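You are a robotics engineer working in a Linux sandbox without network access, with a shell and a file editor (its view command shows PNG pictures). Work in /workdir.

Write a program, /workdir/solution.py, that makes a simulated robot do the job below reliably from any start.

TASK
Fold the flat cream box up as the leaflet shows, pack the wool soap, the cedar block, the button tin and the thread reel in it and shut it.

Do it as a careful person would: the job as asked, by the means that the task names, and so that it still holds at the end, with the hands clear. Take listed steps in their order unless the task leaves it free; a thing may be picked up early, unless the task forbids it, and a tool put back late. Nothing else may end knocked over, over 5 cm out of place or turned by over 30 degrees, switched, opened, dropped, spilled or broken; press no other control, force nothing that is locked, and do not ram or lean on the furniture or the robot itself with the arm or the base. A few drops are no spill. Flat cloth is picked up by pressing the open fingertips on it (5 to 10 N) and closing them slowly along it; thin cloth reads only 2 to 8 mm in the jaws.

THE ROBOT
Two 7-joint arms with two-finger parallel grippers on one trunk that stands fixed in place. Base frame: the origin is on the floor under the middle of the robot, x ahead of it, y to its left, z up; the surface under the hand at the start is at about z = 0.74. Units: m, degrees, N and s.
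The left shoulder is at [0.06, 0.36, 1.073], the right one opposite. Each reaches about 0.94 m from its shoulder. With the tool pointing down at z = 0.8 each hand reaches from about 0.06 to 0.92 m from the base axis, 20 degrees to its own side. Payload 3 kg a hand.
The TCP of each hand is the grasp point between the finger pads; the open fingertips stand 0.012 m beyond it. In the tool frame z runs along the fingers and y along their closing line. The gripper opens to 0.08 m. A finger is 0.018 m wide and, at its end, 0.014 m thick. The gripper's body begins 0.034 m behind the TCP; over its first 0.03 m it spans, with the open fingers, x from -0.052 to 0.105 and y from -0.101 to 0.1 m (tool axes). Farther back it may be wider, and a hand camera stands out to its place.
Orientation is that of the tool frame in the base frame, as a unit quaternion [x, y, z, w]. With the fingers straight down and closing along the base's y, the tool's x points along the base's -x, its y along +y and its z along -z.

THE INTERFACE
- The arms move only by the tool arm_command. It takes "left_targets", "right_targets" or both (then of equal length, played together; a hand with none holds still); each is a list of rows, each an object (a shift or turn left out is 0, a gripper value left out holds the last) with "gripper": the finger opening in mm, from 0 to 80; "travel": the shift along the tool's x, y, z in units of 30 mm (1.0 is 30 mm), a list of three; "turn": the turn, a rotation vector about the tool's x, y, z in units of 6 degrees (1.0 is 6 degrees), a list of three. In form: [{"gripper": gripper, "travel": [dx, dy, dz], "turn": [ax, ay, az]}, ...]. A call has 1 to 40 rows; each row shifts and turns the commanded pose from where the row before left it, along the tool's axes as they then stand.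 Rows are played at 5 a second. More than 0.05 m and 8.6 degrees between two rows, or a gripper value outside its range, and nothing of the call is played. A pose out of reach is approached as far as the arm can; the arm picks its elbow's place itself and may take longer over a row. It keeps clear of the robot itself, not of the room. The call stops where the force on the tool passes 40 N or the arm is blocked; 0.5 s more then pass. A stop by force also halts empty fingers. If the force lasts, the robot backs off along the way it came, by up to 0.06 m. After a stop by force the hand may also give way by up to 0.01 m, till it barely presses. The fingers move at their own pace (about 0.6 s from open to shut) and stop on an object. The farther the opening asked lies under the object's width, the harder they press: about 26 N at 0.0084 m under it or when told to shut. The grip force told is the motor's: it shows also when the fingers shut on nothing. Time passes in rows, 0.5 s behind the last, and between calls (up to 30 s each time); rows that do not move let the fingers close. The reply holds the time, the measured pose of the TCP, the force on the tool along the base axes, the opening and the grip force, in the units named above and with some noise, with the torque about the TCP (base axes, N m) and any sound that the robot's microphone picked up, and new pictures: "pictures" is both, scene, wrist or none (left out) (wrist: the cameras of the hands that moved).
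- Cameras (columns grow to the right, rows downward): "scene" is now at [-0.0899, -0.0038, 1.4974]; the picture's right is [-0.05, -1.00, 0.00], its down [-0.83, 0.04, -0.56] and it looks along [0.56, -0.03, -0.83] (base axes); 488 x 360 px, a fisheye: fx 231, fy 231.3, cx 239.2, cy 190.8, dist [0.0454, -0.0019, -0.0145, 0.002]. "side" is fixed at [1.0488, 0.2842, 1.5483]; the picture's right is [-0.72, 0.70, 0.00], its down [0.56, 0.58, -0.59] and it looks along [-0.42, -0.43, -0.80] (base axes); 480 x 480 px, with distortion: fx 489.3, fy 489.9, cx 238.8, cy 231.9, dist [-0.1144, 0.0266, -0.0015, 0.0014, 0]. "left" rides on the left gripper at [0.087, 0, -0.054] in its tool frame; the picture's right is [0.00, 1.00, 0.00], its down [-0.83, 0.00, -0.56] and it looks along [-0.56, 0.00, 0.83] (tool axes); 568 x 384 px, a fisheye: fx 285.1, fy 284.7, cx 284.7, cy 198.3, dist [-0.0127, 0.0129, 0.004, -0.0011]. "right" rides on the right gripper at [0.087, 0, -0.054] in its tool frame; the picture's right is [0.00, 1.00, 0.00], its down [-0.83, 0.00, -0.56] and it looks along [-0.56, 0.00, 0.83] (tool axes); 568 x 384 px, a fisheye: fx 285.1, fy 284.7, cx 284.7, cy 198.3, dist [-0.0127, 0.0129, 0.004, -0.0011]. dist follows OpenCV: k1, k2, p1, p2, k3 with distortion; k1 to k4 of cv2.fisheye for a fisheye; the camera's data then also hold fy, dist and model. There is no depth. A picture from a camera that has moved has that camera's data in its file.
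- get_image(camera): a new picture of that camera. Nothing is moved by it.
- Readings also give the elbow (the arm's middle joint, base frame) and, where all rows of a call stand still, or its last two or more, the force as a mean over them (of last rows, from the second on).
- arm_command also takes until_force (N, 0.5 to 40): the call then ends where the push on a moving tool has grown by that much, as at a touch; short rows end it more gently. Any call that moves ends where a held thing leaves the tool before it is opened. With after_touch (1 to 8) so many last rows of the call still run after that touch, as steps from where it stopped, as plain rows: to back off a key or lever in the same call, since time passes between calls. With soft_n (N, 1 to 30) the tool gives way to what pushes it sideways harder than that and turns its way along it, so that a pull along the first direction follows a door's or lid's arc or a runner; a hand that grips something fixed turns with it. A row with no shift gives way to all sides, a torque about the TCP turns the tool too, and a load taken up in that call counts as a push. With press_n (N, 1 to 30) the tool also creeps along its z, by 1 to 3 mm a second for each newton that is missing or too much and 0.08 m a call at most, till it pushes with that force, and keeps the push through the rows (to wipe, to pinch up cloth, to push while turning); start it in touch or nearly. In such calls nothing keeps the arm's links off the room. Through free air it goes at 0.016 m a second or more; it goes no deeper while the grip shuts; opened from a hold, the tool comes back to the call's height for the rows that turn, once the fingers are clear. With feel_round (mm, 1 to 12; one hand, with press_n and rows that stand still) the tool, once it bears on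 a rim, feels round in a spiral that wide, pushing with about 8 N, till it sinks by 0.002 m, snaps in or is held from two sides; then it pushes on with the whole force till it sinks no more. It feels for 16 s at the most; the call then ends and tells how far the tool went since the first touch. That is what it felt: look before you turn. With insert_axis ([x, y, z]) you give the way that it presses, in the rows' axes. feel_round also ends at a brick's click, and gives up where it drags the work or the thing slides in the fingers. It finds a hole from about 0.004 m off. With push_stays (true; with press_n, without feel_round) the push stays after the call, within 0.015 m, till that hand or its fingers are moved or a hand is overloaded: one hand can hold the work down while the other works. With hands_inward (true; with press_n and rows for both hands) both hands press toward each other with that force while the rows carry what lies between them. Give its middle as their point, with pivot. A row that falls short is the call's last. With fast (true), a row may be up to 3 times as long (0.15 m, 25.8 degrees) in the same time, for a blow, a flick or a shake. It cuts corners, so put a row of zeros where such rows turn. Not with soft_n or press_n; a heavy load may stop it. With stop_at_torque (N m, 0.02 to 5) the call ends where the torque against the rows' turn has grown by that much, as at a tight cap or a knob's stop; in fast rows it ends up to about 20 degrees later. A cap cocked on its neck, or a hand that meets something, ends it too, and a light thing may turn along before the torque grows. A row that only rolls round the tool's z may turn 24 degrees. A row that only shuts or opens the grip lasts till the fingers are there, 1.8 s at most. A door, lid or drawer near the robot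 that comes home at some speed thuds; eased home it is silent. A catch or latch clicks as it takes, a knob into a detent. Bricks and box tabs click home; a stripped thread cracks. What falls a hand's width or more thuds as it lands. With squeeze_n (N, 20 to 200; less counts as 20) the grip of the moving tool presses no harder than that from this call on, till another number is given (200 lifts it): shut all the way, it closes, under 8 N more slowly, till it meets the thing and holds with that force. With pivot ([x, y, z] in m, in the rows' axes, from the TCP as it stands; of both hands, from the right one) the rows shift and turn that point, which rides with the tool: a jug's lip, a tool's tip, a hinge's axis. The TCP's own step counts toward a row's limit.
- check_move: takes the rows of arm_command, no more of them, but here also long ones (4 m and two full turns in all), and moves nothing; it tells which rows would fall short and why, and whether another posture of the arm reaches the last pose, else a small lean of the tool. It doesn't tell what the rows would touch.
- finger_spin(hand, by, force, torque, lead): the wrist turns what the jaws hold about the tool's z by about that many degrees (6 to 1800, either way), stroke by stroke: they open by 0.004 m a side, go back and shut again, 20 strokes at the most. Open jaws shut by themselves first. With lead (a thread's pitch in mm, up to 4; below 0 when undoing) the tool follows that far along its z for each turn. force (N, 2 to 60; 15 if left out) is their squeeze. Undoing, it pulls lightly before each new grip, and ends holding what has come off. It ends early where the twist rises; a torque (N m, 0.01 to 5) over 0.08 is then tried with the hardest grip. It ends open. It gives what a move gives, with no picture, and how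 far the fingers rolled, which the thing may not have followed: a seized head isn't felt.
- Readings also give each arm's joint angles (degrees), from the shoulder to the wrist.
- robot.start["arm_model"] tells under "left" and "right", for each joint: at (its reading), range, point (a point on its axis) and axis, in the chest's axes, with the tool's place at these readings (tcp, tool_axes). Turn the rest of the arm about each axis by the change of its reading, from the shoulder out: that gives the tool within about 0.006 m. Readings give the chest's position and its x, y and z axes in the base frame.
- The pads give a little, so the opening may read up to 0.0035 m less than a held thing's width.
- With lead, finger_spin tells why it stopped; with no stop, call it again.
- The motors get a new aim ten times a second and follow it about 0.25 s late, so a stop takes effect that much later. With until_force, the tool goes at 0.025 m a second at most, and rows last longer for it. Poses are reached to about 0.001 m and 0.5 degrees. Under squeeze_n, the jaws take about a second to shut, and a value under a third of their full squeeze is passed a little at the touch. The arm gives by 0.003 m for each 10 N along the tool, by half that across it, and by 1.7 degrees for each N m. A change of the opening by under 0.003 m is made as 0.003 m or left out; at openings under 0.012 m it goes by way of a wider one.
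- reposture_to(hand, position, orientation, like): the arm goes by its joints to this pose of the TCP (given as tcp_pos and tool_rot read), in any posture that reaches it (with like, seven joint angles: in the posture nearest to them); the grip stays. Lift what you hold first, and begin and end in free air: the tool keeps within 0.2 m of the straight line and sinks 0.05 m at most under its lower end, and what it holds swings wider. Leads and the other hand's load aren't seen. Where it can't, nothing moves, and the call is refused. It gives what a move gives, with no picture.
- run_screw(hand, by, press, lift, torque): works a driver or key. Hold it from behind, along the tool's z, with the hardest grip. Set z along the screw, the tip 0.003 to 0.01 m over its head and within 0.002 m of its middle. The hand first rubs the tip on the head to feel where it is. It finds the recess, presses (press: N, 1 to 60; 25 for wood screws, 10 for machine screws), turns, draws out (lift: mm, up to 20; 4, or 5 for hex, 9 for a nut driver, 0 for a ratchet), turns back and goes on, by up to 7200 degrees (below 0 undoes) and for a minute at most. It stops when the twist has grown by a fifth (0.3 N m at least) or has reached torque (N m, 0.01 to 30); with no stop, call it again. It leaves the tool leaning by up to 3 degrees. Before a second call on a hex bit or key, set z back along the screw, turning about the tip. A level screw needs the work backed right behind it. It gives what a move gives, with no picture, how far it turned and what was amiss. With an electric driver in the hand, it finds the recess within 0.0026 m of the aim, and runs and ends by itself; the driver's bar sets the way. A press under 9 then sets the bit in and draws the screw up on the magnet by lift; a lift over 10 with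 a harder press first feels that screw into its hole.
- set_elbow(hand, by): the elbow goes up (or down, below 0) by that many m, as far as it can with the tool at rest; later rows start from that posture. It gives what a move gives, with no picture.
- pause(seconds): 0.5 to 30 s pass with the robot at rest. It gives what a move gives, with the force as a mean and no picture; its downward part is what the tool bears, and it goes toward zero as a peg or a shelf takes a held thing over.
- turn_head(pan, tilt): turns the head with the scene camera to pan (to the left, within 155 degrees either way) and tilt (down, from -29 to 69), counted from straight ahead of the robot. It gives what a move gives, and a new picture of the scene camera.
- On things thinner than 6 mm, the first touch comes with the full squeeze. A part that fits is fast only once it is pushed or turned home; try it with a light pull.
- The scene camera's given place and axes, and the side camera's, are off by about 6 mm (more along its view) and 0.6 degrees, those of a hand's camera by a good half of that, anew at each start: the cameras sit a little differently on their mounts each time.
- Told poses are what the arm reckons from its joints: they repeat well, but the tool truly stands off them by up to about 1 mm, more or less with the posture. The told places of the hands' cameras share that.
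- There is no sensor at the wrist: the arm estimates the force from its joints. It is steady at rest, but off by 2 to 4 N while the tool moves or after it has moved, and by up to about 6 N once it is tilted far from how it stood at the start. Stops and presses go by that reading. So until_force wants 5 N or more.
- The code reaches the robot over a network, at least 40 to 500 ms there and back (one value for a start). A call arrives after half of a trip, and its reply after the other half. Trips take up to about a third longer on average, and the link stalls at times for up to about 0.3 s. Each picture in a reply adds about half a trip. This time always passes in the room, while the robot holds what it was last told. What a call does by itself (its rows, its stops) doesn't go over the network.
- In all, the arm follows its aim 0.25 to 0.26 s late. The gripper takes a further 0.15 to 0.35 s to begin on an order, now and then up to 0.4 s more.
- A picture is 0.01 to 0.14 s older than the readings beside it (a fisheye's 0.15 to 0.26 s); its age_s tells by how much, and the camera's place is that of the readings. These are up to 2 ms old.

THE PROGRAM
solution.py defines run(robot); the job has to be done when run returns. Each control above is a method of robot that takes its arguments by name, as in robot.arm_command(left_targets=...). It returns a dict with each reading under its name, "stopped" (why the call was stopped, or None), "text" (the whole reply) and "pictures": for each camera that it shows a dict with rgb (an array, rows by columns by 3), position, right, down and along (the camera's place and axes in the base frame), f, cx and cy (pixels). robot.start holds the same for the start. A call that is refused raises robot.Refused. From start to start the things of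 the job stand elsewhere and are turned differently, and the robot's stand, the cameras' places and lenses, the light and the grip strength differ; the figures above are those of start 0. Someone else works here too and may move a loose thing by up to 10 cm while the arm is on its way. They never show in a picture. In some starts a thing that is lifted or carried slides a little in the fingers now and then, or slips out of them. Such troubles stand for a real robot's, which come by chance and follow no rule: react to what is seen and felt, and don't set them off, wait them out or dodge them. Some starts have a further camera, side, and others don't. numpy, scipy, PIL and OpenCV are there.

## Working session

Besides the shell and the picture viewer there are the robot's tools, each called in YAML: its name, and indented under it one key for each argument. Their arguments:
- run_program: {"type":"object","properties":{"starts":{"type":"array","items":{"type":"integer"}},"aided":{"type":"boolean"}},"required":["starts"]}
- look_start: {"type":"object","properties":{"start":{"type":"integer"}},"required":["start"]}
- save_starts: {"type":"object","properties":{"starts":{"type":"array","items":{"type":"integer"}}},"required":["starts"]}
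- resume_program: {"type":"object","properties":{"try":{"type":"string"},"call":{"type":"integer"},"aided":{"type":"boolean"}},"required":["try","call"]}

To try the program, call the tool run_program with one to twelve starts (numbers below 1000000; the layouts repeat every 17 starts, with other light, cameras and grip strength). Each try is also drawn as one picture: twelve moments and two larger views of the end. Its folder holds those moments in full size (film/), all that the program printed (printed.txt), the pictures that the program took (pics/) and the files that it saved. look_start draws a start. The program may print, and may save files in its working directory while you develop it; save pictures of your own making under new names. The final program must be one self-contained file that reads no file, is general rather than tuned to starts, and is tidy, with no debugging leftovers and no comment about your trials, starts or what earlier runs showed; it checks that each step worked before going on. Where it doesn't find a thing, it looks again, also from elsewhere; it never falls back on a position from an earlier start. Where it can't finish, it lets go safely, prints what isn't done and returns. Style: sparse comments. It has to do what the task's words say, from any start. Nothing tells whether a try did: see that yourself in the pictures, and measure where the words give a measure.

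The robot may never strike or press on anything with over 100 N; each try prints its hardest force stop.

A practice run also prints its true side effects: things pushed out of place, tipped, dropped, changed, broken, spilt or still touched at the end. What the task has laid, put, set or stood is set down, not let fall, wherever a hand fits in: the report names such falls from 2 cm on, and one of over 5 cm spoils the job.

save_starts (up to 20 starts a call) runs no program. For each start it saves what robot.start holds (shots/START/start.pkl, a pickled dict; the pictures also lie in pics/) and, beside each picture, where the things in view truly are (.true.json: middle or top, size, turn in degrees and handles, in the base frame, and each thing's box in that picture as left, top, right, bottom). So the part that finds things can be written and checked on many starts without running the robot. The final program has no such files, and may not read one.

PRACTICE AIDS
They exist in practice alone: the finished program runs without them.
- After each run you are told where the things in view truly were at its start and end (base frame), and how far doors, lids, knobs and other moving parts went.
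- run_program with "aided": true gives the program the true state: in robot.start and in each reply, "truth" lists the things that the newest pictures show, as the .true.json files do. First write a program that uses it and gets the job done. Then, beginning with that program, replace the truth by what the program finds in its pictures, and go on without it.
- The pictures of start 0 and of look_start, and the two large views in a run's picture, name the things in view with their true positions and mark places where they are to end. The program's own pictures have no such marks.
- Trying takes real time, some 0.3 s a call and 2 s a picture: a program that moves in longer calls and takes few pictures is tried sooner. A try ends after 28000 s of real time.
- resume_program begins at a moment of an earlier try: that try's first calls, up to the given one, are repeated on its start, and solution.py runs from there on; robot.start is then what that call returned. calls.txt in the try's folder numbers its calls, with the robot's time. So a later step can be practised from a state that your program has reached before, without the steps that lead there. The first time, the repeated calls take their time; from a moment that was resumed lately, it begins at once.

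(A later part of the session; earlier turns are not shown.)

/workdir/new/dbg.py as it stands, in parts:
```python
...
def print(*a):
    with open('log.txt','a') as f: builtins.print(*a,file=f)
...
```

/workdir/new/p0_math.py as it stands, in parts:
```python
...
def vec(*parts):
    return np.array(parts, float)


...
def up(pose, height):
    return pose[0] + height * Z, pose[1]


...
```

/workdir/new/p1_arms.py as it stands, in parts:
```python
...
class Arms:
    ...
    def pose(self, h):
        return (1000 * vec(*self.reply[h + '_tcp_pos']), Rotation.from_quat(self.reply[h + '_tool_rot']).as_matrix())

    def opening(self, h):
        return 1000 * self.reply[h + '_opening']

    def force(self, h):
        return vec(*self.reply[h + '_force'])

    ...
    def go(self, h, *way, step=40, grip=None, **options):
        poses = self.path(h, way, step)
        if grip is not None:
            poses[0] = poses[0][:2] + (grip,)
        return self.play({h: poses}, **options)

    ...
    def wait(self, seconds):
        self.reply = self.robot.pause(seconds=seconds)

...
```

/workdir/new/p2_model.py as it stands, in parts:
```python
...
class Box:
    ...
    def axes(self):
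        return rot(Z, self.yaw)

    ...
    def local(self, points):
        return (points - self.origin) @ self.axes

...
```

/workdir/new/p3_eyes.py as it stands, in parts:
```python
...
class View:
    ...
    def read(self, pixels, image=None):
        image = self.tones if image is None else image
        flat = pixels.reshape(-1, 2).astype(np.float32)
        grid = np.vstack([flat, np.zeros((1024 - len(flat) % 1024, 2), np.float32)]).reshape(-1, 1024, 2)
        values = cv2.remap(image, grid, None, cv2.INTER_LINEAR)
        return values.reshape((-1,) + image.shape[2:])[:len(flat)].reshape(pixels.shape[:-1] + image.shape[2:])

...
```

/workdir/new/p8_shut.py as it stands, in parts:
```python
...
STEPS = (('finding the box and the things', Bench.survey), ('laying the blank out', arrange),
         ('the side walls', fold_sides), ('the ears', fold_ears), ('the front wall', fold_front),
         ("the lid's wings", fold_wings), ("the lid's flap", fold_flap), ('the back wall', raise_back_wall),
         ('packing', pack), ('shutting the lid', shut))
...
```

```bash
cd /workdir/new && cat p7_fold.py; cat off.py; cat ../runs/104_start41/log.txt; sed -n '/^31[0-9] /p;/^32[0-9] /p' ../runs/103_start41/trace.txt; sed -n '310,325p' ../runs/103_start41/calls.txt | cut -c1-250; ls ../runs/104_start41/pics
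```

```text
# ---------------------------------------------------------------- folding

def wall_point(angle, radius):
    """(outward, up) of a point on the outer face of a panel folded up from the table."""
    c, s = cs(angle)
    return vec(radius * c + CARD / 2 * s, radius * s + CARD / 2 * (1 - c))


def outer_corner(R, direction, opening=0, x=0):
    """The tool point at the outer edge of the fingertip that lies toward direction."""
    return vec(x, (FINGER + opening / 2) * np.sign(R[:, 1] @ direction), TIP)


def toward_robot(box):
    return -X * np.sign(box.axes[0, 0])


def come_down(bench, h, pose, opening):
    """Brings a hand from its own end of the box to just above pose."""
    arms = bench.arms
    arms.go(h, (pose[0] + bench.box.axes @ (20 * bench.side(h)) + 110 * Z, pose[1]), up(pose, 55), up(pose, 55), grip=opening)
    arms.settle([h])
    if arms.go(h, up(pose, 8), step=5, until_force=12):
        raise Failed('something is in the way')


def pin(bench, h, x, y, tilt, opening=80, force=26, against=0 * X):
    """Holds the card down with a leaning hand's fingertips."""
    arms, box, side = bench.arms, bench.box, bench.side(h)
    pose = box.pose(vec(x, y, CARD), lean(side, tilt) @ upright(side), vec(8, 0, TIP))
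    come_down(bench, h, pose, opening)
    arms.go(h, arms.loaded(h, pose, force * Z), arms.loaded(h, pose, force * Z + box.axes @ against), step=3)
    if arms.force(h)[2] < 0.4 * force:
        raise Failed('the card is not under the fingers')


class Fold:
    """Folds a flat panel up: a finger's side lifts its edge by friction, then pushes it over from behind."""

    def __init__(self, bench, h, name, length, camera, places, leans=(14, 20), opening=0):
        self.bench, self.arms, self.box, self.hand = bench, bench.arms, bench.box, h
        panel = PANELS[NAMES.index(name)]
        self.hinge, self.out, self.length = panel.hinge * (1, 1, 0), panel.out, length
        self.camera, self.places, self.leans, self.opening = camera, places, leans, opening
        self.corner = outer_corner(upright(camera), -self.out, opening, 8)
        self.shift = 0

    def pose(self, grip, point, tilt):
        tilt = min(tilt, 0.4 * tilt) if self.opening else tilt
        R = lean(self.out, tilt) @ lean(self.camera, self.leans[grip]) @ upright(self.camera)
        return self.box.pose(self.hinge + self.places[grip] + (point[0] + self.shift) * self.out + point[1] * Z, R, self.corner)

    def on_edge(self, grip, angle, tilt, push, drop=0, down=0):
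        point = wall_point(angle, self.length) - drop * cs(90 - tilt)
        force = self.box.axes @ (vec(self.out, Z).T @ cs(angle)) * push + down * Z
        return self.arms.loaded(self.hand, self.pose(grip, point, tilt), force)

    def key_poses(self):
        return [self.pose(0, (self.length + 8, 0), -3), self.pose(0, (self.length + 4, 22), 6),
                self.pose(1, (self.length + 2, 20), 10), self.pose(1, wall_point(150, 0.72 * self.length), 0)]

    def feel_edge(self, pushes):
        arms, h = self.arms, self.hand
        start = self.pose(0, (self.length + 4, 0), -3)
        come_down(self.bench, h, start, self.opening)
        arms.go(h, up(start, 2), arms.loaded(h, start, 3 * Z), step=5)
        for push in pushes:
            arms.go(h, self.on_edge(0, 0, -3, push, down=3), step=3)
            p, R = arms.pose(h)
            off = (self.box.local(p + R @ self.corner) - self.hinge) @ self.out - self.shift - self.length
            self.shift += off
            if push == pushes[-1] and off > -0.8:
                return
        raise Failed('the edge is not where it was seen')

    def lift(self, push):
        """Tells whether the edge stayed on the finger."""
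        arms, h = self.arms, self.hand
        self.feel_edge((7, push, push, push))
        arms.go(h, *[self.on_edge(0, angle, np.interp(angle, [8, 42], [-3, 8]), push) for angle in range(4, 47, 6)])
        held = arms.lag(h) @ self.box.axes @ self.out > 2
        arms.go(h, self.pose(0, (self.length + 4, 22), 5), self.pose(1, (self.length + 6, 14), 0))
        return held

    def push_over(self, start, top, dwell):
        arms, h, length = self.arms, self.hand, self.length
        x, z = wall_point(start, length)
        drop = np.clip(z - 1, 0, 0.36 * length)
        behind, way = self.pose(1, (x + 6, z - drop), 0), []
        if np.linalg.norm(behind[0] - arms.aim[h][0]) > 25:
            come_down(self.bench, h, behind, self.opening)
        arms.go(h, behind, behind, behind, self.on_edge(1, start, 0, 7, drop), step=3)
        for angle in np.arange(start, min(85, top), 7):
            way.append(self.on_edge(1, angle, np.interp(angle, [20, 45, 60, 90], [0, 10, 10, 0]),
                                    np.interp(angle, [35, 70], [9, 0]), np.interp(angle, [45, 75], [drop, 0.28 * length])))
        for angle in np.linspace(min(92, top), top, int(max(top - 92, 0) / 8) + 2):
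            force = self.box.axes @ (vec(self.out, Z).T @ cs(angle - 90)) * np.interp(angle, [92, 140], [4, 8])
            way.append(arms.loaded(h, self.pose(1, wall_point(angle, 0.72 * length), 0), force))
        arms.go(h, *way, step=8)
        arms.wait(dwell)
        back = [self.pose(1, wall_point(angle, 0.72 * length), 0) for angle in np.linspace(top, 60, 6)]
        arms.go(h, *back, self.pose(1, (0.8 * length, 55), 0))


def persist(bench, what, focus, creases, done, action, tries=7):
    """Repeats an action till a look at the box shows that it has worked."""
    for count in range(tries + 1):
        if count or focus != bench.focus:
            bench.look(focus, creases if count else ())
        if done(bench.box.angles):
            return
        if count < tries:
            attempt(bench, what, action, count)
    raise Failed(what + ' did not work')


def fold_panel(bench, name, focus, stances, goal, top=160, dwell=10, push=12):
    """stances gives the choice of (fold, pinning hand, where it pins, its opening)."""
    def room(stance):
        fold, holder, (x, y), _ = stance
        side = bench.side(holder)
        pinned = bench.box.pose(vec(x, y, CARD), lean(side, 21) @ upright(side))
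        return min(leeway({fold.hand: pose, holder: pinned}) for pose in fold.key_poses())

    def action(count):
        fold, holder, (x, y), opening = max(stances(), key=room)
        angle = bench.box.angles[name]
        pin(bench, holder, x, y, 21, opening, 28, -4.5 * fold.out)
        if angle > 9 or fold.lift(push + min(count, 3)):
            fold.push_over(angle if angle > 9 else 15, top + 4 * (angle > goal - 15), dwell)

    ears = {child.name: (-36, 6) for child in PANELS if child.parent == name}
    persist(bench, 'folding the ' + name, focus, {name: (0, 108), **ears}, lambda angles: angles[name] > goal, action)


def fold_sides(bench):
    for s, side in SIDES.items():
        def stances():
            return [(Fold(bench, h, side + ' side', SIDE_HEIGHT, bench.side(h), (12 * bench.side(h), 42 * bench.side(h))),
                     holder, (-14 * s, 50 * bench.side(holder)[1]), 80) for h, holder in (HANDS, HANDS[::-1])]

        fold_panel(bench, side + ' side', 0, stances, 82)


def sweep_ear(bench, h, s, top=155):
    """A fingertip swings the ear at this hand's end of a side wall round into the box."""
    arms, box, end = bench.arms, bench.box, bench.side(h)
    c, n = cs(box.angles[SIDES[s] + ' side'])
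    along, inward = vec(s * c, 0, n), vec(-s * n, 0, c)

    def pose(angle, gap=0, height=None):
        ear, face = vec(end, inward).T @ cs(angle), vec(end, inward).T @ cs(angle + 90)
        radius = np.interp(angle, [-40, 0, 55, 90, 150], [24, 35, 35, 28, 30])
        radius -= vec(12, 8.5, 0) * np.clip(2 * face, -1, 1) @ ear
        point = s * SIDE_X * X + EAR_Y * end + 14 * along + radius * ear - (1.5 + gap + np.abs(face) @ (12, 8.5, 0)) * face
        point[2] = height or np.interp(angle, [40, 115], [8, 15])
        return box.pose(point, lean(s * X, np.interp(angle, [40, 80], [9, 0])) @ lean(end, 10) @ upright(end))

    come_down(bench, h, pose(-45, 6), 0)
    arms.go(h, pose(-45, 6), *map(pose, np.linspace(-35, top, 15)), step=12)
    arms.wait(3)
    arms.go(h, *map(pose, np.linspace(top, 60, 5)), pose(60, height=65))


def straighten(bench, h, s):
    """Nudges a side wall upright."""
    end = bench.side(h)
    R, corner = lean(end, 10) @ upright(end), outer_corner(upright(end), -s * X, x=8)
    way = [(97, 60), (97, 29), (86, 29), (81, 29), (81, 29), (92, 29), (92, 60)]
    bench.arms.go(h, *[bench.box.pose(vec(s * x, 35 * end[1], z), R, corner) for x, z in way], step=12)


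def fold_ears(bench):
    for end, h, holder, hold in ((' back ear', bench.back, bench.front, (-58, 14, 70)),
                                 (' front ear', bench.front, bench.back, (130, 12, 80))):
        def action(count):
            pin(bench, holder, 0, *hold, force=20)
            for s, side in SIDES.items():
                if bench.box.angles[side + end] < 80:
                    sweep_ear(bench, h, s, 155 + 3 * min(count, 2))
                    if h == bench.front:
                        straighten(bench, h, s)

        creases = {side + end: (-36, 120) for side in SIDES.values()}
        persist(bench, 'folding the ears', 0, {**{side + ' side': (72, 100) for side in SIDES.values()}, **creases},
                lambda angles: min(angles[name] for name in creases) >= 80, action, 4)


class Front:
    """Raises the front wall by its far edge and rolls the inner wall over the ears into its slots."""

    LENGTH = FRONT_HEIGHT + RIM_WIDTH + INNER_HEIGHT
    OPENING = 44
    BEND = ((-132.2, 42.4, 0), (-121.6, 49.8, 0), (-106.9, 55.6, 0), (-98, 60.9, 0), (-86.6, 64.9, 3),
            (-75.3, 67, 6), (-65.6, 66.9, 6), (-55.6, 64.9, 5), (-48.5, 61.4, 4))
    ROLL = ((-51, 54, -92), (-46, 47, -85), (-43, 41, -80), (-42, 33, -76), (-42, 26, -73), (-42, 19, -70),
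            (-42, 13, -70), (-42, 8, -70), (-47, 8, -69), (-52, 8, -68), (-57, 8, -67), (-60, 8, -65))
    GATHER = ((-85, 27, 32, 50), (-76, 29, 32, 42), (-71, 29, 30, 34), (-71, 28, 18, 28))

    def __init__(self, bench):
        self.bench, self.arms, self.box, self.hand = bench, bench.arms, bench.box, bench.front
        self.R, self.shift = upright(toward_robot(self.box)), 1.7

    def pose(self, y, z, tilt=0, opening=OPENING):
        return self.box.pose(vec(0, y, z), lean(-Y, tilt) @ self.R, outer_corner(self.R, Y, opening)) + (opening,)

    def on_edge(self, angle, tilt, push, down=0, drop=0):
        x, z = wall_point(angle, self.LENGTH)
        force = self.box.axes @ (vec(-Y, Z).T @ cs(angle)) * push + down * Z
        return self.arms.loaded(self.hand, self.pose(FRONT_Y - x - self.shift, z - drop, tilt), force)

    def edge(self):
        R, t = self.box.frames()[NAMES.index('inner wall')]
        return self.box.local(R @ vec(0, FRONT_Y - self.LENGTH, 0) + t)[1:]

    def lift(self):
        arms, h = self.arms, self.hand
        start = self.pose(FRONT_Y - self.LENGTH - 5, 0, -3)
        come_down(self.bench, h, start, self.OPENING)
        arms.go(h, up(start, 2), arms.loaded(h, start, 3 * Z), step=5)
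        for _ in range(3):
            arms.go(h, self.on_edge(0, -3, 7, down=3), step=3)
            p, R = arms.pose(h)
            edge = self.box.local(p + R @ outer_corner(self.R, Y, arms.opening(h)))[1]
            off = FRONT_Y - self.LENGTH - self.shift - edge
            self.shift += off
            if off > -0.8:
                break
        arms.go(h, *[self.on_edge(angle, np.interp(angle, [5, 40], [-3, 10]), np.interp(angle, [20, 45], [7, 5]))
                     for angle in range(4, 45, 5)])
        arms.go(h, self.pose(-155, 45, 3))

    def bend(self):
        arms, h, (y, z) = self.arms, self.hand, self.edge()
        start, angle = self.pose(y - 6, max(z - 5, 0.5)), np.degrees(np.arctan2(z, FRONT_Y - y))
        come_down(self.bench, h, start, self.OPENING)
        arms.go(h, start, *[self.on_edge(a, 0, 5, drop=5) for a in np.linspace(max(angle, 4), max(angle, 27), 4)], step=8)
        arms.go(h, *[self.pose(*point) for point in self.BEND], step=5)

    def gather(self):
        """Raises a wall that has sprung back half rolled: the outer finger lifts it, the inner one bears on it."""
        x, z = wall_point(min(self.box.angles['front wall'], 50), FRONT_HEIGHT)
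        way = [self.box.pose(vec(0, y, height), lean(-Y, tilt) @ self.R, outer_corner(self.R, -Y, opening - 2 * FINGER)) + (opening,)
               for y, height, tilt, opening in ((FRONT_Y - x - 9, max(z - 8, 1), 32, 58),) + self.GATHER]
        come_down(self.bench, self.hand, way[0], way[0][2])
        for pose in way:
            self.arms.go(self.hand, pose, step=4)

    def roll(self, first):
        arms, h, holder = self.arms, self.hand, self.bench.back
        p, R = arms.pose(holder)
        arms.go(holder, *[(p + self.box.axes @ step, R) for step in ((0, 0, 4), (0, 35, 8), (0, 70, 70))], step=20)
        for inner, z, outer in self.ROLL[first:]:
            arms.go(h, self.pose(inner + FINGER, z, 0, inner - outer), step=4)
            if arms.force(h)[2] > 20:
                arms.go(h, up(arms.pose(h), 2), grip=60)
                raise Failed('the inner wall has caught on something')

    def latch(self):
        """Drags the pinched inner wall down into its slots; tells whether its tabs clicked."""
        arms, h = self.arms, self.hand
        pinch, clicks = arms.aim[h], arms.reply['text'].count('click')
        for force in (12, 20, 26, 30):
            if clicks < 2:
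                arms.go(h, arms.loaded(h, up(pinch, -4), force * Z), step=3)
                clicks += arms.reply['text'].count('click')
        arms.go(h, up(pinch, -5), step=4)
        arms.go(h, arms.aim[h], grip=60)
        arms.go(h, up(pinch, 62), step=10)
        return clicks >= 2

    def press(self):
        arms, h, rim = self.arms, self.hand, self.box.pose(vec(0, -63, 43), self.R)
        come_down(self.bench, h, up(rim, 3), 0)
        arms.go(h, arms.loaded(h, rim, 14 * Z), step=3)


def fold_front(bench):
    """The front wall stays upright only once the tabs hold it."""
    def action(count):
        front, angles = Front(bench), bench.box.angles
        pin(bench, bench.back, 0, 52, 24, 0, 24)
        if front.edge()[1] < 5 and angles['front wall'] < 30:
            return front.lift()
        if angles['rim'] + angles['inner wall'] < 70:
            front.bend()
            front.roll(0)
        else:
            front.gather()
            front.roll(5)
        if not front.latch():
            front.press()
        angles.update(TRAY)

    creases = {'front wall': (0, 93), 'rim': (0, 100), 'inner wall': (0, 110)}
    persist(bench, 'rolling the front wall', -30, creases, lambda angles: angles['front wall'] > 84, action, 10)
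    bench.box.angles.update(TRAY)


def fold_wings(bench):
    for s, side in SIDES.items():
        def stances():
            return [(Fold(bench, bench.back, side + ' wing', WING_HEIGHT, Y, (187 * Y, 200 * Y)), bench.front, (-14 * s, 126), 80)]

        fold_panel(bench, side + ' wing', 150, stances, 90)


def fold_flap(bench):
    """The flap is left well short of square, so that it springs against the front wall when tucked in."""
    def stances():
        near = toward_robot(bench.box)
        fold = Fold(bench, bench.back, 'flap', FLAP_HEIGHT, near, (54 * near, 54 * near), (12, 12), 70)
        return [(fold, bench.front, (-14 * near[0], 148), 50)]

    fold_panel(bench, 'flap', 150, stances, 44, 96, 0.5, 14)
import glob,pickle,sys
src=''.join(open(f).read() for f in sorted(glob.glob('/workdir/new/p[0-9]_*.py')))
exec(src)
np.set_printoptions(precision=1,suppress=True,linewidth=200)
def tname(n): return n[15:].replace('lid wing','wing').replace('lid flap','flap').replace('wall top','rim')
def load(f):
    d=pickle.load(open(f,'rb')); s=d['state']
    views=[View(c,p,d['hands'],s['fixes'][c],s['woods'][c]) for c,p in d['views']]
    b=Bench.__new__(Bench); b.things=make_things(); b.box=Box(**s['box']); b.fixes=s['fixes']; b.woods=s['woods']
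    for t,(p,y) in zip(b.things,s['things']): t.place,t.yaw=p,y
    T=d['truth']; A={tname(n):t['now'] for n,t in T.items() if 'now' in t}
    return b,views,d,T.get('flat cream box'),A
def draw(views,box,name,scale=2):
    from PIL import Image
    out=[]
    for v in views:
        im=cv2.resize(v.picture['rgb'],None,fx=scale,fy=scale,interpolation=cv2.INTER_CUBIC)
        o=Outline(v,box,3); ag=o.agreement()
        for p,a in zip(v.project(o.points),ag): cv2.circle(im,tuple(int(round((c+0.5)*scale-0.5)) for c in p),1,(0,255,0) if a>0.5 else (255,0,0),-1)
        out.append(im[:, 110*scale:460*scale])
    Image.fromarray(np.hstack(out)).save(name)
def picviews(run,lo,hi,fixes=None):
    import json
    from PIL import Image
    fixes=fixes or {c:np.zeros(6) for c in CAMERAS}; woods={c:np.zeros(3) for c in CAMERAS}; P=[]
    for f in sorted(glob.glob(f'/workdir/runs/{run}/pics/*.png')):
        n,c=f.split('/')[-1][:-4].split('_')
        if lo<=int(n)<=hi and c!='side':
            p=json.load(open(f[:-3]+'json')); p['rgb']=np.array(Image.open(f).convert('RGB')); P.append((int(n),c,p))
    def hand(p):
        R=vec(p['right'],p['down'],p['along']).T@vec((0,1,0),(-0.8264,0,-0.5631),CAMERA_AXIS); return 1000*vec(*p['position'])-R@CAMERA_PLACE,R,80
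    return [View(c,p,[hand(min((q for q in P if q[1]==h),key=lambda q:abs(q[0]-n))[2]) for h in HANDS],fixes[c],woods[c]) for n,c,p in P],fixes
def loadstate(f):
    s=pickle.load(open(f,'rb')); s=s.get('state',s)
    b=Bench.__new__(Bench); b.things=make_things(); b.box=Box(**s['box']); b.fixes=s['fixes']; b.woods=s['woods']
    b.table=Table.__new__(Table); vars(b.table).update(s['table']); b.arms=Arms.__new__(Arms)
    for t,(p,y) in zip(b.things,s['things']): t.place,t.yaw=p,y
    return b
start [615.  130.7 807.6] [ 1.5  0.6 -0.2] 30.900000000000002 (array([  5. ,   0.3, -36.6]), 177.0, 94) [0.575, 0.118, 0.741]
True stopped in row 2 (left hand): the force on the tool changed by as much as was asked; the commanded pose now lies on the row's line, as far along as the tool got
down [615.3 130.6 807.4] [1.5 0.9 0.7] 30.900000000000002 (array([  4.7,  -0.6, -36.4]), 179.0, 93) [0.575, 0.118, 0.741]
True stopped in row 2 (left hand): the force on the tool changed by as much as was asked; the commanded pose now lies on the row's line, as far along as the tool got
down [614.9 130.5 807.3] [1.5 0.9 0.3] 30.900000000000002 (array([  4.1,  -0.5, -36.3]), -179.0, 92) [0.575, 0.118, 0.741]
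True stopped in row 2 (left hand): the force on the tool changed by as much as was asked; the commanded pose now lies on the row's line, as far along as the tool got
down [615.3 130.4 807.2] [1.8 0.2 0.3] 30.900000000000002 (array([  3.7,  -0.4, -37.2]), -173.0, 90) [0.575, 0.118, 0.741]
## exp call 326 t 606.8
312 592 fly<carry L[-221.8 5.2 85.7] lag[0.3 0.9 0.6] F[0 -1 -0] g80 R[-23.5 469.5 347.3] lag[-0.6 1.5 -0.5] F[0 4 -0] g80 e-351
314 594 carry<carry L[-231.5 9.2 38.1] lag[0 -0.4 0.3] F[-1 0 1] g54 e-351
315 596 carry<carry L[-236.5 13.1 6.7] lag[-0.6 0 0.4] F[0 0 0] g54 e-351
316 597 carry<carry L[-236.5 13 6.5] lag[-0.6 -0.1 0.2] F[0 0 -0] g31 e-351
317 599 carry<carry L[-235.7 12.9 55.7] lag[0.2 -0.2 0.2] F[-2 -1 0] g31 e-351
318 602 carry<carry L[-37.6 -12.4 55.6] lag[-0.2 -0.4 0.1] F[-2 0 -0] g31 e-351
319 603 carry<carry L[-37.4 -12.2 55.1] lag[0 0 0] F[-2 0 0] g31 e-351
320 604 carry<carry L[-37.6 -12.2 55.1] lag[-0.2 0 0 ] F[-2 0 -0] g40 e-351
321 606 carry<carry L[-23.5 -12.7 133.6] lag[-0.1 -0.4 -0.3] F[0 0 -1] g40 e-351
322 607 carry<carry L[-23.5 -12.7 133.6] lag[-0.1 -0.4 -0.3] F[0 0 -1] g80 e-351
324 608 ease_off<attempt L[-23.4 -12.9 138 ] lag[0.1 -0.2 0.4] F[0 1 -1] g80 R[-23.4 469.2 351.1] lag[0.1 0 -0.1] F[1 1 -2] g80 e-351
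325 610 fly<look L[-24.1 -13.1 171.2] lag[-0.6 -0.4 0.2] F[-1 -1 -0] g80 R[-23.6 469.2 351.1] lag[-0.1 0 -0.1] F[-1 3 -1] g80 e-351
326 613 fly<look L[-0.3 -59.5 180.8] lag[-0.3 0.5 0 ] F[-1 0 -1] g80 R[0.5 140.7 180.2] lag[0.4 0.6 -0.6] F[1 1 -2] g80 e-318
329 618 fly<carry L[-67.3 -16.1 88.3] lag[-0.6 -0.8 0.3] F[-1 0 0] g80 R[-24.5 467.6 348.9] lag[-0.5 -0.1 1.1] F[0 1 0] g80 e-352
310 588.0 s get_image
311 588.2 s get_image
312 592.0 s arm_command
313 592.1 s get_image
314 593.7 s arm_command
315 595.8 s arm_command
316 597.2 s arm_command
317 598.9 s arm_command
318 601.5 s arm_command
319 602.7 s arm_command
320 604.3 s arm_command
321 606.1 s arm_command
322 607.4 s arm_command
323 607.5 s get_image
324 608.5 s arm_command
325 609.6 s arm_command
366_left.json
366_left.png
368_left.json
368_left.png
370_left.json
370_left.png
372_left.json
372_left.png
```

```bash
cd /workdir && ls runs/103_start41/pics | grep png | sed -n '60,100p' | tr '\n' ' '; python3 -c "
from PIL import Image
import glob
fs=['runs/104_start41/pics/366_left.png','runs/104_start41/pics/372_left.png']
ims=[Image.open(f) for f in fs]
W=Image.new('RGB',(568*2,384))
for i,im in enumerate(ims): W.paste(im,(568*i,0))
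W.save('/tmp/a.png')"; cat runs/103_start41/printed.txt | tail -20; ls runs/103_start41
```

```text
337_right.png 339_left.png 350_left.png 354_left.png 355_right.png 357_left.png 367_left.png 372_left.png 373_right.png 375_left.png 379_left.png 380_right.png 384_left.png 385_right.png 389_left.png 390_right.png 394_left.png 395_right.png 399_left.png 400_right.png 405_left.png 406_right.png 410_left.png 411_right.png 415_left.png 416_right.png 420_left.png 421_right.png 425_left.png 426_right.png 430_left.png 431_right.png 435_left.png 436_right.png 440_left.png 441_right.png 446_left.png 447_right.png 451_left.png 452_right.png 456_left.png calls.txt
film
film.png
log.txt
look_053.pkl
look_061.pkl
look_069.pkl
look_072.pkl
look_091.pkl
look_110.pkl
look_128.pkl
look_148.pkl
look_151.pkl
look_165.pkl
look_193.pkl
look_196.pkl
look_215.pkl
look_234.pkl
look_254.pkl
look_257.pkl
look_277.pkl
look_294.pkl
look_311.pkl
look_328.pkl
look_335.pkl
look_340.pkl
look_345.pkl
look_350.pkl
look_355.pkl
look_360.pkl
look_365.pkl
look_370.pkl
look_375.pkl
look_380.pkl
look_385.pkl
look_390.pkl
look_395.pkl
look_400.pkl
look_405.pkl
look_410.pkl
look_415.pkl
pics
printed.txt
solution.py
state_110.pkl
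state_148.pkl
state_193.pkl
state_22.pkl
state_234.pkl
state_254.pkl
state_277.pkl
state_318.pkl
state_69.pkl
trace.txt
```

View /tmp/a.png

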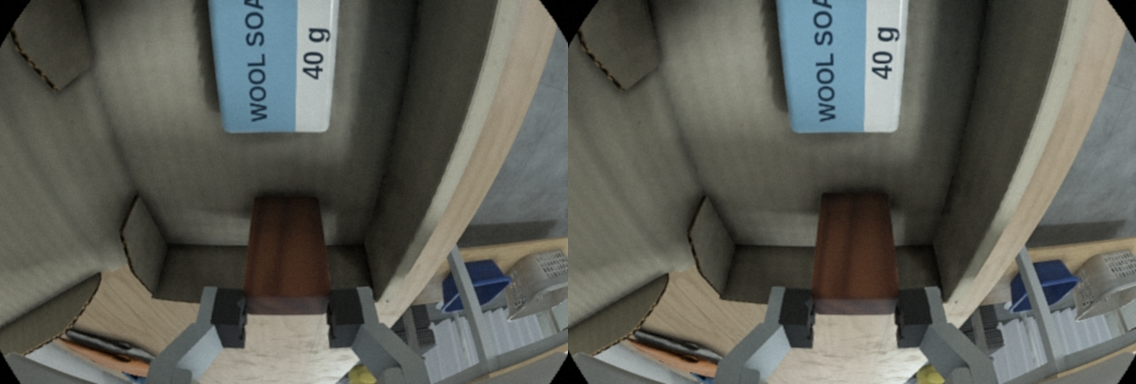

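```bash
cd /workdir/new && cp ../runs/103_start41/state_318.pkl ../runs/103_start41/state_316.pkl && cat > extra.py <<'E'
STAGES=[s for _,s in STEPS]
def exp(b):
    a=b.arms
    def p(t):
        b.robot.get_image(camera='left'); T=b.robot.fresh.get('cedar block'); print(t,b.robot.clock,b.box.local(a.pose('left')[0]),a.force('left'),'%.1f'%a.opening('left'),T and (1000*vec(*T['centre'])-a.pose('left')[0],T['yaw'],T['tilt']))
    p('start')
    a.go('left',up(a.aim['left'],49),step=10); p('up')
    for k in range(9):
        a.go('left',(a.aim['left'][0]+b.box.axes@vec(22,-2.8,0),a.aim['left'][1]),step=23); p('over')
STAGES.append(exp)
E
./bld 103_start41 316 exp exp
```

```text
(no output)
```

resume_program:
  try: "103_start41"
  call: 316
  aided: true

```text
start 41: the program ran to its end; ended at 611 s after 22 calls; force stops 0; side effects: cb cedar is still touched; picture: runs/105_start41/film.png
truly, at the start (base frame, m): flat cream box middle [0.593, 0.107, 0.741], turned -180.0 degrees; wool soap middle [0.833, -0.011, 0.749], turned 116.0 degrees; flat cream box inside top [0.593, 0.105, 0.743], turned -180.0 degrees; cedar block middle [0.814, 0.106, 0.749], turned -40.0 degrees; button tin middle [0.41, 0.187, 0.749], turned -52.0 degrees; thread reel middle [0.399, -0.024, 0.75], turned 178.0 degrees; flat cream box inner wall middle [0.592, 0.239, 0.741], turned to -0.0 degrees (shut 90.0, open 0.0); flat cream box wall top middle [0.592, 0.216, 0.741], turned to -0.0 degrees (shut 90.0, open 0.0); box leaflet middle [0.584, -0.37, 0.873], turned -174.0 degrees; flat cream box front wall middle [0.592, 0.193, 0.741], turned to -0.0 degrees (shut 90.0, open 0.0); flat cream box right front ear middle [0.491, 0.194, 0.741], turned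 to 0.0 degrees (shut 90.0, open 0.0); flat cream box left front ear middle [0.693, 0.195, 0.741], turned to 0.0 degrees (shut 90.0, open 0.0); flat cream box lid flap middle [0.595, -0.137, 0.741], turned to 0.0 degrees (shut 90.0, open 0.0); flat cream box lid middle [0.594, -0.06, 0.741], turned to -0.0 degrees (shut 90.0, open 0.0); flat cream box right lid wing middle [0.503, -0.063, 0.741], turned to 0.0 degrees (shut 90.0, open 0.0); flat cream box left lid wing middle [0.685, -0.062, 0.741], turned to 0.0 degrees (shut 90.0, open 0.0)
truly, at the end (base frame, m): flat cream box middle [0.579, 0.119, 0.741], turned 180.0 degrees; wool soap middle [0.544, 0.128, 0.752], turned 180.0 degrees; flat cream box inside top [0.579, 0.117, 0.743], turned 180.0 degrees; cedar block middle [0.615, 0.131, 0.795], turned -39.0 degrees; button tin middle [0.379, 0.188, 0.749], turned -52.0 degrees; thread reel middle [0.384, -0.023, 0.75], turned 178.0 degrees; flat cream box left side middle [0.661, 0.119, 0.761], turned to 88.3 degrees (shut 90.0, open 0.0); flat cream box wall top middle [0.58, 0.183, 0.781], turned to 81.3 degrees (shut 90.0, open 0.0); flat cream box left front ear middle [0.637, 0.182, 0.762], turned to 89.5 degrees (shut 90.0, open 0.0); flat cream box inner wall middle [0.58, 0.179, 0.762], turned to 97.6 degrees (shut 90.0, open 0.0); flat cream box front wall middle [0.58, 0.186, 0.761], turned to 89.3 degrees (shut 90.0, open 0.0); flat cream box left back ear middle [0.639, 0.055, 0.761], turned to 88.0 degrees (shut 90.0, open 0.0); flat cream box back wall middle [0.579, 0.037, 0.754], turned to 37.7 degrees (shut 90.0, open 0.0); flat cream box right front ear middle [0.523, 0.183, 0.76], turned to 89.5 degrees (shut 90.0, open 0.0); flat cream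 box right side middle [0.498, 0.119, 0.761], turned to 91.7 degrees (shut 90.0, open 0.0); flat cream box right back ear middle [0.52, 0.055, 0.76], turned to 88.1 degrees (shut 90.0, open 0.0)
truly, parts that move: flat cream box inner wall turns from 90 (shut) to 0 (open) degrees: -0 at the start, -0 to 101.5 on the way, 97.6 at the end; flat cream box wall top turns from 90 (shut) to 0 (open) degrees: -0 at the start, -0 to 98.9 on the way, 81.3 at the end; flat cream box front wall turns from 90 (shut) to 0 (open) degrees: -0 at the start, -0 to 90.8 on the way, 89.3 at the end; flat cream box right front ear turns from 90 (shut) to 0 (open) degrees: 0 at the start, -59.5 to 158.3 on the way, 89.5 at the end; flat cream box left front ear turns from 90 (shut) to 0 (open) degrees: 0 at the start, -29.7 to 156.8 on the way, 89.5 at the end; flat cream box lid flap turns from 90 (shut) to 0 (open) degrees: 0 at the start, 0 to 97.4 on the way, 44.9 at the end; flat cream box lid turns from 90 (shut) to 0 (open) degrees: -0 at the start, -0 to 12.9 on the way, 0.5 at the end; flat cream box right lid wing turns from 90 (shut) to 0 (open) degrees: 0 at the start, 0 to 158.8 on the way, 94.8 at the end
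```

```bash
cd /workdir/new && ./lg
```

```text
=== runs/105_start41
start 598.4 [-235.2   11.6   18.3] [ 0.1 -0.1 -0.1] 31.2 (array([-0.1,  0.3, -9.5]), -39.0, 0)
up 600.3 [-234.6   11.6   66.8] [ 1.   0.4 -0.3] 31.2 (array([-0.5,  0.3, -9. ]), -39.0, 0)
over 601.5 [-212.7    8.6   67. ] [ 1.3  0.3 -0.4] 31.2 (array([ -0.6,   0.2, -10.2]), -39.0, 0)
over 602.5 [-190.6    6.1   66.5] [ 1.6  0.3 -0.8] 31.2 (array([-0.5, -0.4, -9.7]), -39.0, 0)
over 603.6 [-168.     3.3   66.3] [1.  1.2 0.4] 31.2 (array([ 0.1, -0.3, -9.5]), -39.0, 0)
over 604.7 [-146.7    0.2   67. ] [ 0.8  0.5 -0.5] 31.2 (array([-0.7, -0.5, -9.2]), -39.0, 0)
over 605.9 [-124.3   -1.7   66.9] [-0.2 -1.1 -0.4] 31.2 (array([ -0.3,   0.5, -10.1]), -39.0, 0)
over 607.0 [-102.4   -4.4   66.3] [ 1.  -0.5 -0.5] 31.2 (array([-0.4, -0.3, -8.5]), -39.0, 0)
over 608.1 [-80.   -7.7  66.4] [ 0.1 -0.4 -0.4] 31.2 (array([ 0. ,  0.3, -8.6]), -39.0, 0)
over 609.1 [-58.2 -10.2  67. ] [0.7 0.2 0.3] 31.2 (array([-0.2, -0.3, -9.2]), -39.0, 0)
over 610.2 [-36.2 -13.   67. ] [1.5 0.5 0.2] 31.2 (array([ -0.2,  -0.2, -12.2]), -39.0, 0)
## exp call 338 t 610.2
00:24:20
```

```bash
cd /workdir/new && python3 - <<'E'
s=open('extra.py').read()
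s=s.replace("STAGES.append(exp)","    for k in range(8): p('w')\n    for k in range(4): a.wait(0.5); p('wait')\nSTAGES.append(exp)")
open('extra.py','w').write(s)
E
./bld 103_start41 316 exp exp
```

```text
(no output)
```

resume_program:
  try: "103_start41"
  call: 316
  aided: true

```text
start 41: the program ran to its end; ended at 618 s after 38 calls; force stops 0; side effects: cb cedar is still touched; picture: runs/106_start41/film.png
truly, at the start (base frame, m): flat cream box middle [0.593, 0.107, 0.741], turned -180.0 degrees; wool soap middle [0.833, -0.011, 0.749], turned 116.0 degrees; flat cream box inside top [0.593, 0.105, 0.743], turned -180.0 degrees; cedar block middle [0.814, 0.106, 0.749], turned -40.0 degrees; button tin middle [0.41, 0.187, 0.749], turned -52.0 degrees; thread reel middle [0.399, -0.024, 0.75], turned 178.0 degrees; flat cream box inner wall middle [0.592, 0.239, 0.741], turned to -0.0 degrees (shut 90.0, open 0.0); flat cream box wall top middle [0.592, 0.216, 0.741], turned to -0.0 degrees (shut 90.0, open 0.0); box leaflet middle [0.584, -0.37, 0.873], turned -174.0 degrees; flat cream box front wall middle [0.592, 0.193, 0.741], turned to -0.0 degrees (shut 90.0, open 0.0); flat cream box right front ear middle [0.491, 0.194, 0.741], turned to 0.0 degrees (shut 90.0, open 0.0); flat cream box left front ear middle [0.693, 0.195, 0.741], turned to 0.0 degrees (shut 90.0, open 0.0); flat cream box lid flap middle [0.595, -0.137, 0.741], turned to 0.0 degrees (shut 90.0, open 0.0); flat cream box lid middle [0.594, -0.06, 0.741], turned to -0.0 degrees (shut 90.0, open 0.0); flat cream box right lid wing middle [0.503, -0.063, 0.741], turned to 0.0 degrees (shut 90.0, open 0.0); flat cream box left lid wing middle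 [0.685, -0.062, 0.741], turned to 0.0 degrees (shut 90.0, open 0.0)
truly, at the end (base frame, m): flat cream box middle [0.579, 0.119, 0.741], turned 180.0 degrees; wool soap middle [0.544, 0.128, 0.752], turned 180.0 degrees; flat cream box inside top [0.579, 0.117, 0.743], turned 180.0 degrees; cedar block middle [0.615, 0.131, 0.798], turned -39.0 degrees; button tin middle [0.379, 0.188, 0.749], turned -52.0 degrees; thread reel middle [0.384, -0.023, 0.75], turned 178.0 degrees; flat cream box left side middle [0.661, 0.119, 0.761], turned to 88.3 degrees (shut 90.0, open 0.0); flat cream box wall top middle [0.58, 0.183, 0.781], turned to 81.3 degrees (shut 90.0, open 0.0); flat cream box inner wall middle [0.58, 0.179, 0.762], turned to 97.6 degrees (shut 90.0, open 0.0); flat cream box front wall middle [0.58, 0.186, 0.761], turned to 89.3 degrees (shut 90.0, open 0.0); flat cream box left back ear middle [0.639, 0.055, 0.761], turned to 88.0 degrees (shut 90.0, open 0.0); flat cream box back wall middle [0.579, 0.037, 0.754], turned to 37.7 degrees (shut 90.0, open 0.0); flat cream box right side middle [0.498, 0.119, 0.761], turned to 91.7 degrees (shut 90.0, open 0.0); flat cream box right back ear middle [0.52, 0.055, 0.76], turned to 88.1 degrees (shut 90.0, open 0.0); flat cream box left lid wing middle [0.654, -0.02, 0.816], turned to 96.3 degrees (shut 90.0, open 0.0); flat cream box lid middle [0.579, -0.027, 0.804], turned to 0.5 degrees (shut 90.0, open 0.0)
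truly, parts that move: flat cream box inner wall turns from 90 (shut) to 0 (open) degrees: -0 at the start, -0 to 97.6 on the way, 97.6 at the end; flat cream box wall top turns from 90 (shut) to 0 (open) degrees: -0 at the start, -0 to 81.3 on the way, 81.3 at the end; flat cream box front wall turns from 90 (shut) to 0 (open) degrees: -0 at the start, -0 to 89.3 on the way, 89.3 at the end; flat cream box right front ear turns from 90 (shut) to 0 (open) degrees: 0 at the start, 0 to 0 on the way, 0 at the end; flat cream box left front ear turns from 90 (shut) to 0 (open) degrees: 0 at the start, 0 to 89.5 on the way, 89.5 at the end; flat cream box lid flap turns from 90 (shut) to 0 (open) degrees: 0 at the start, 0 to 44.9 on the way, 44.9 at the end; flat cream box lid turns from 90 (shut) to 0 (open) degrees: -0 at the start, -0 to 0.5 on the way, 0.5 at the end; flat cream box right lid wing turns from 90 (shut) to 0 (open) degrees: 0 at the start, 0 to 0 on the way, 0 at the end
```

```bash
cd /workdir/new && ./lg | tail -16
```

```text
over 609.2 [-58.7 -11.   67. ] [0.8 0.  0.2] 31.2 (array([ 0.3, -0.1, -9.2]), -39.0, 0)
over 610.2 [-35.9 -12.6  66.8] [1.7 0.3 0.2] 31.2 (array([ 0.1,  0.2, -9. ]), -39.0, 0)
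w 610.2 [-35.9 -12.6  66.8] [1.7 0.3 0.2] 31.2 (array([ 0.1,  0.2, -9. ]), -39.0, 0)
w 610.2 [-35.9 -12.6  66.8] [1.7 0.3 0.2] 31.2 (array([ 0.1,  0.2, -9. ]), -39.0, 0)
w 610.2 [-35.9 -12.6  66.8] [1.7 0.3 0.2] 31.2 (array([ 0.1,  0.2, -9. ]), -39.0, 0)
w 610.2 [-35.9 -12.6  66.8] [1.7 0.3 0.2] 31.2 (array([ 0.1,  0.2, -9. ]), -39.0, 0)
w 610.2 [-35.9 -12.6  66.8] [1.7 0.3 0.2] 31.2 (array([ 0.1,  0.2, -9. ]), -39.0, 0)
w 610.2 [-35.9 -12.6  66.8] [1.7 0.3 0.2] 31.2 (array([ 0.1,  0.2, -9. ]), -39.0, 0)
w 610.2 [-35.9 -12.6  66.8] [1.7 0.3 0.2] 31.2 (array([ 0.1,  0.2, -9. ]), -39.0, 0)
w 610.2 [-35.9 -12.6  66.8] [1.7 0.3 0.2] 31.2 (array([ 0.1,  0.2, -9. ]), -39.0, 0)
wait 613.4 [-36.2 -12.7  67. ] [1.3 0.7 0.3] 31.2 (array([-0.2,  0.1, -9.2]), -39.0, 0)
wait 614.8 [-36.2 -12.7  67. ] [1.4 0.7 0.2] 31.2 (array([-0.2,  0.1, -9.2]), -39.0, 0)
wait 616.1 [-36.2 -12.7  67. ] [1.4 0.7 0.2] 31.2 (array([-0.2,  0.1, -9.2]), -39.0, 0)
wait 617.5 [-36.2 -12.7  67. ] [1.3 0.6 0.3] 31.2 (array([-0.2,  0.1, -9.2]), -39.0, 0)
## exp call 354 t 617.5
00:25:58
```

```bash
cd /workdir/new && echo 'STAGES=[s for _,s in STEPS]' > extra.py && ./bld
```

```text
(no output)
```

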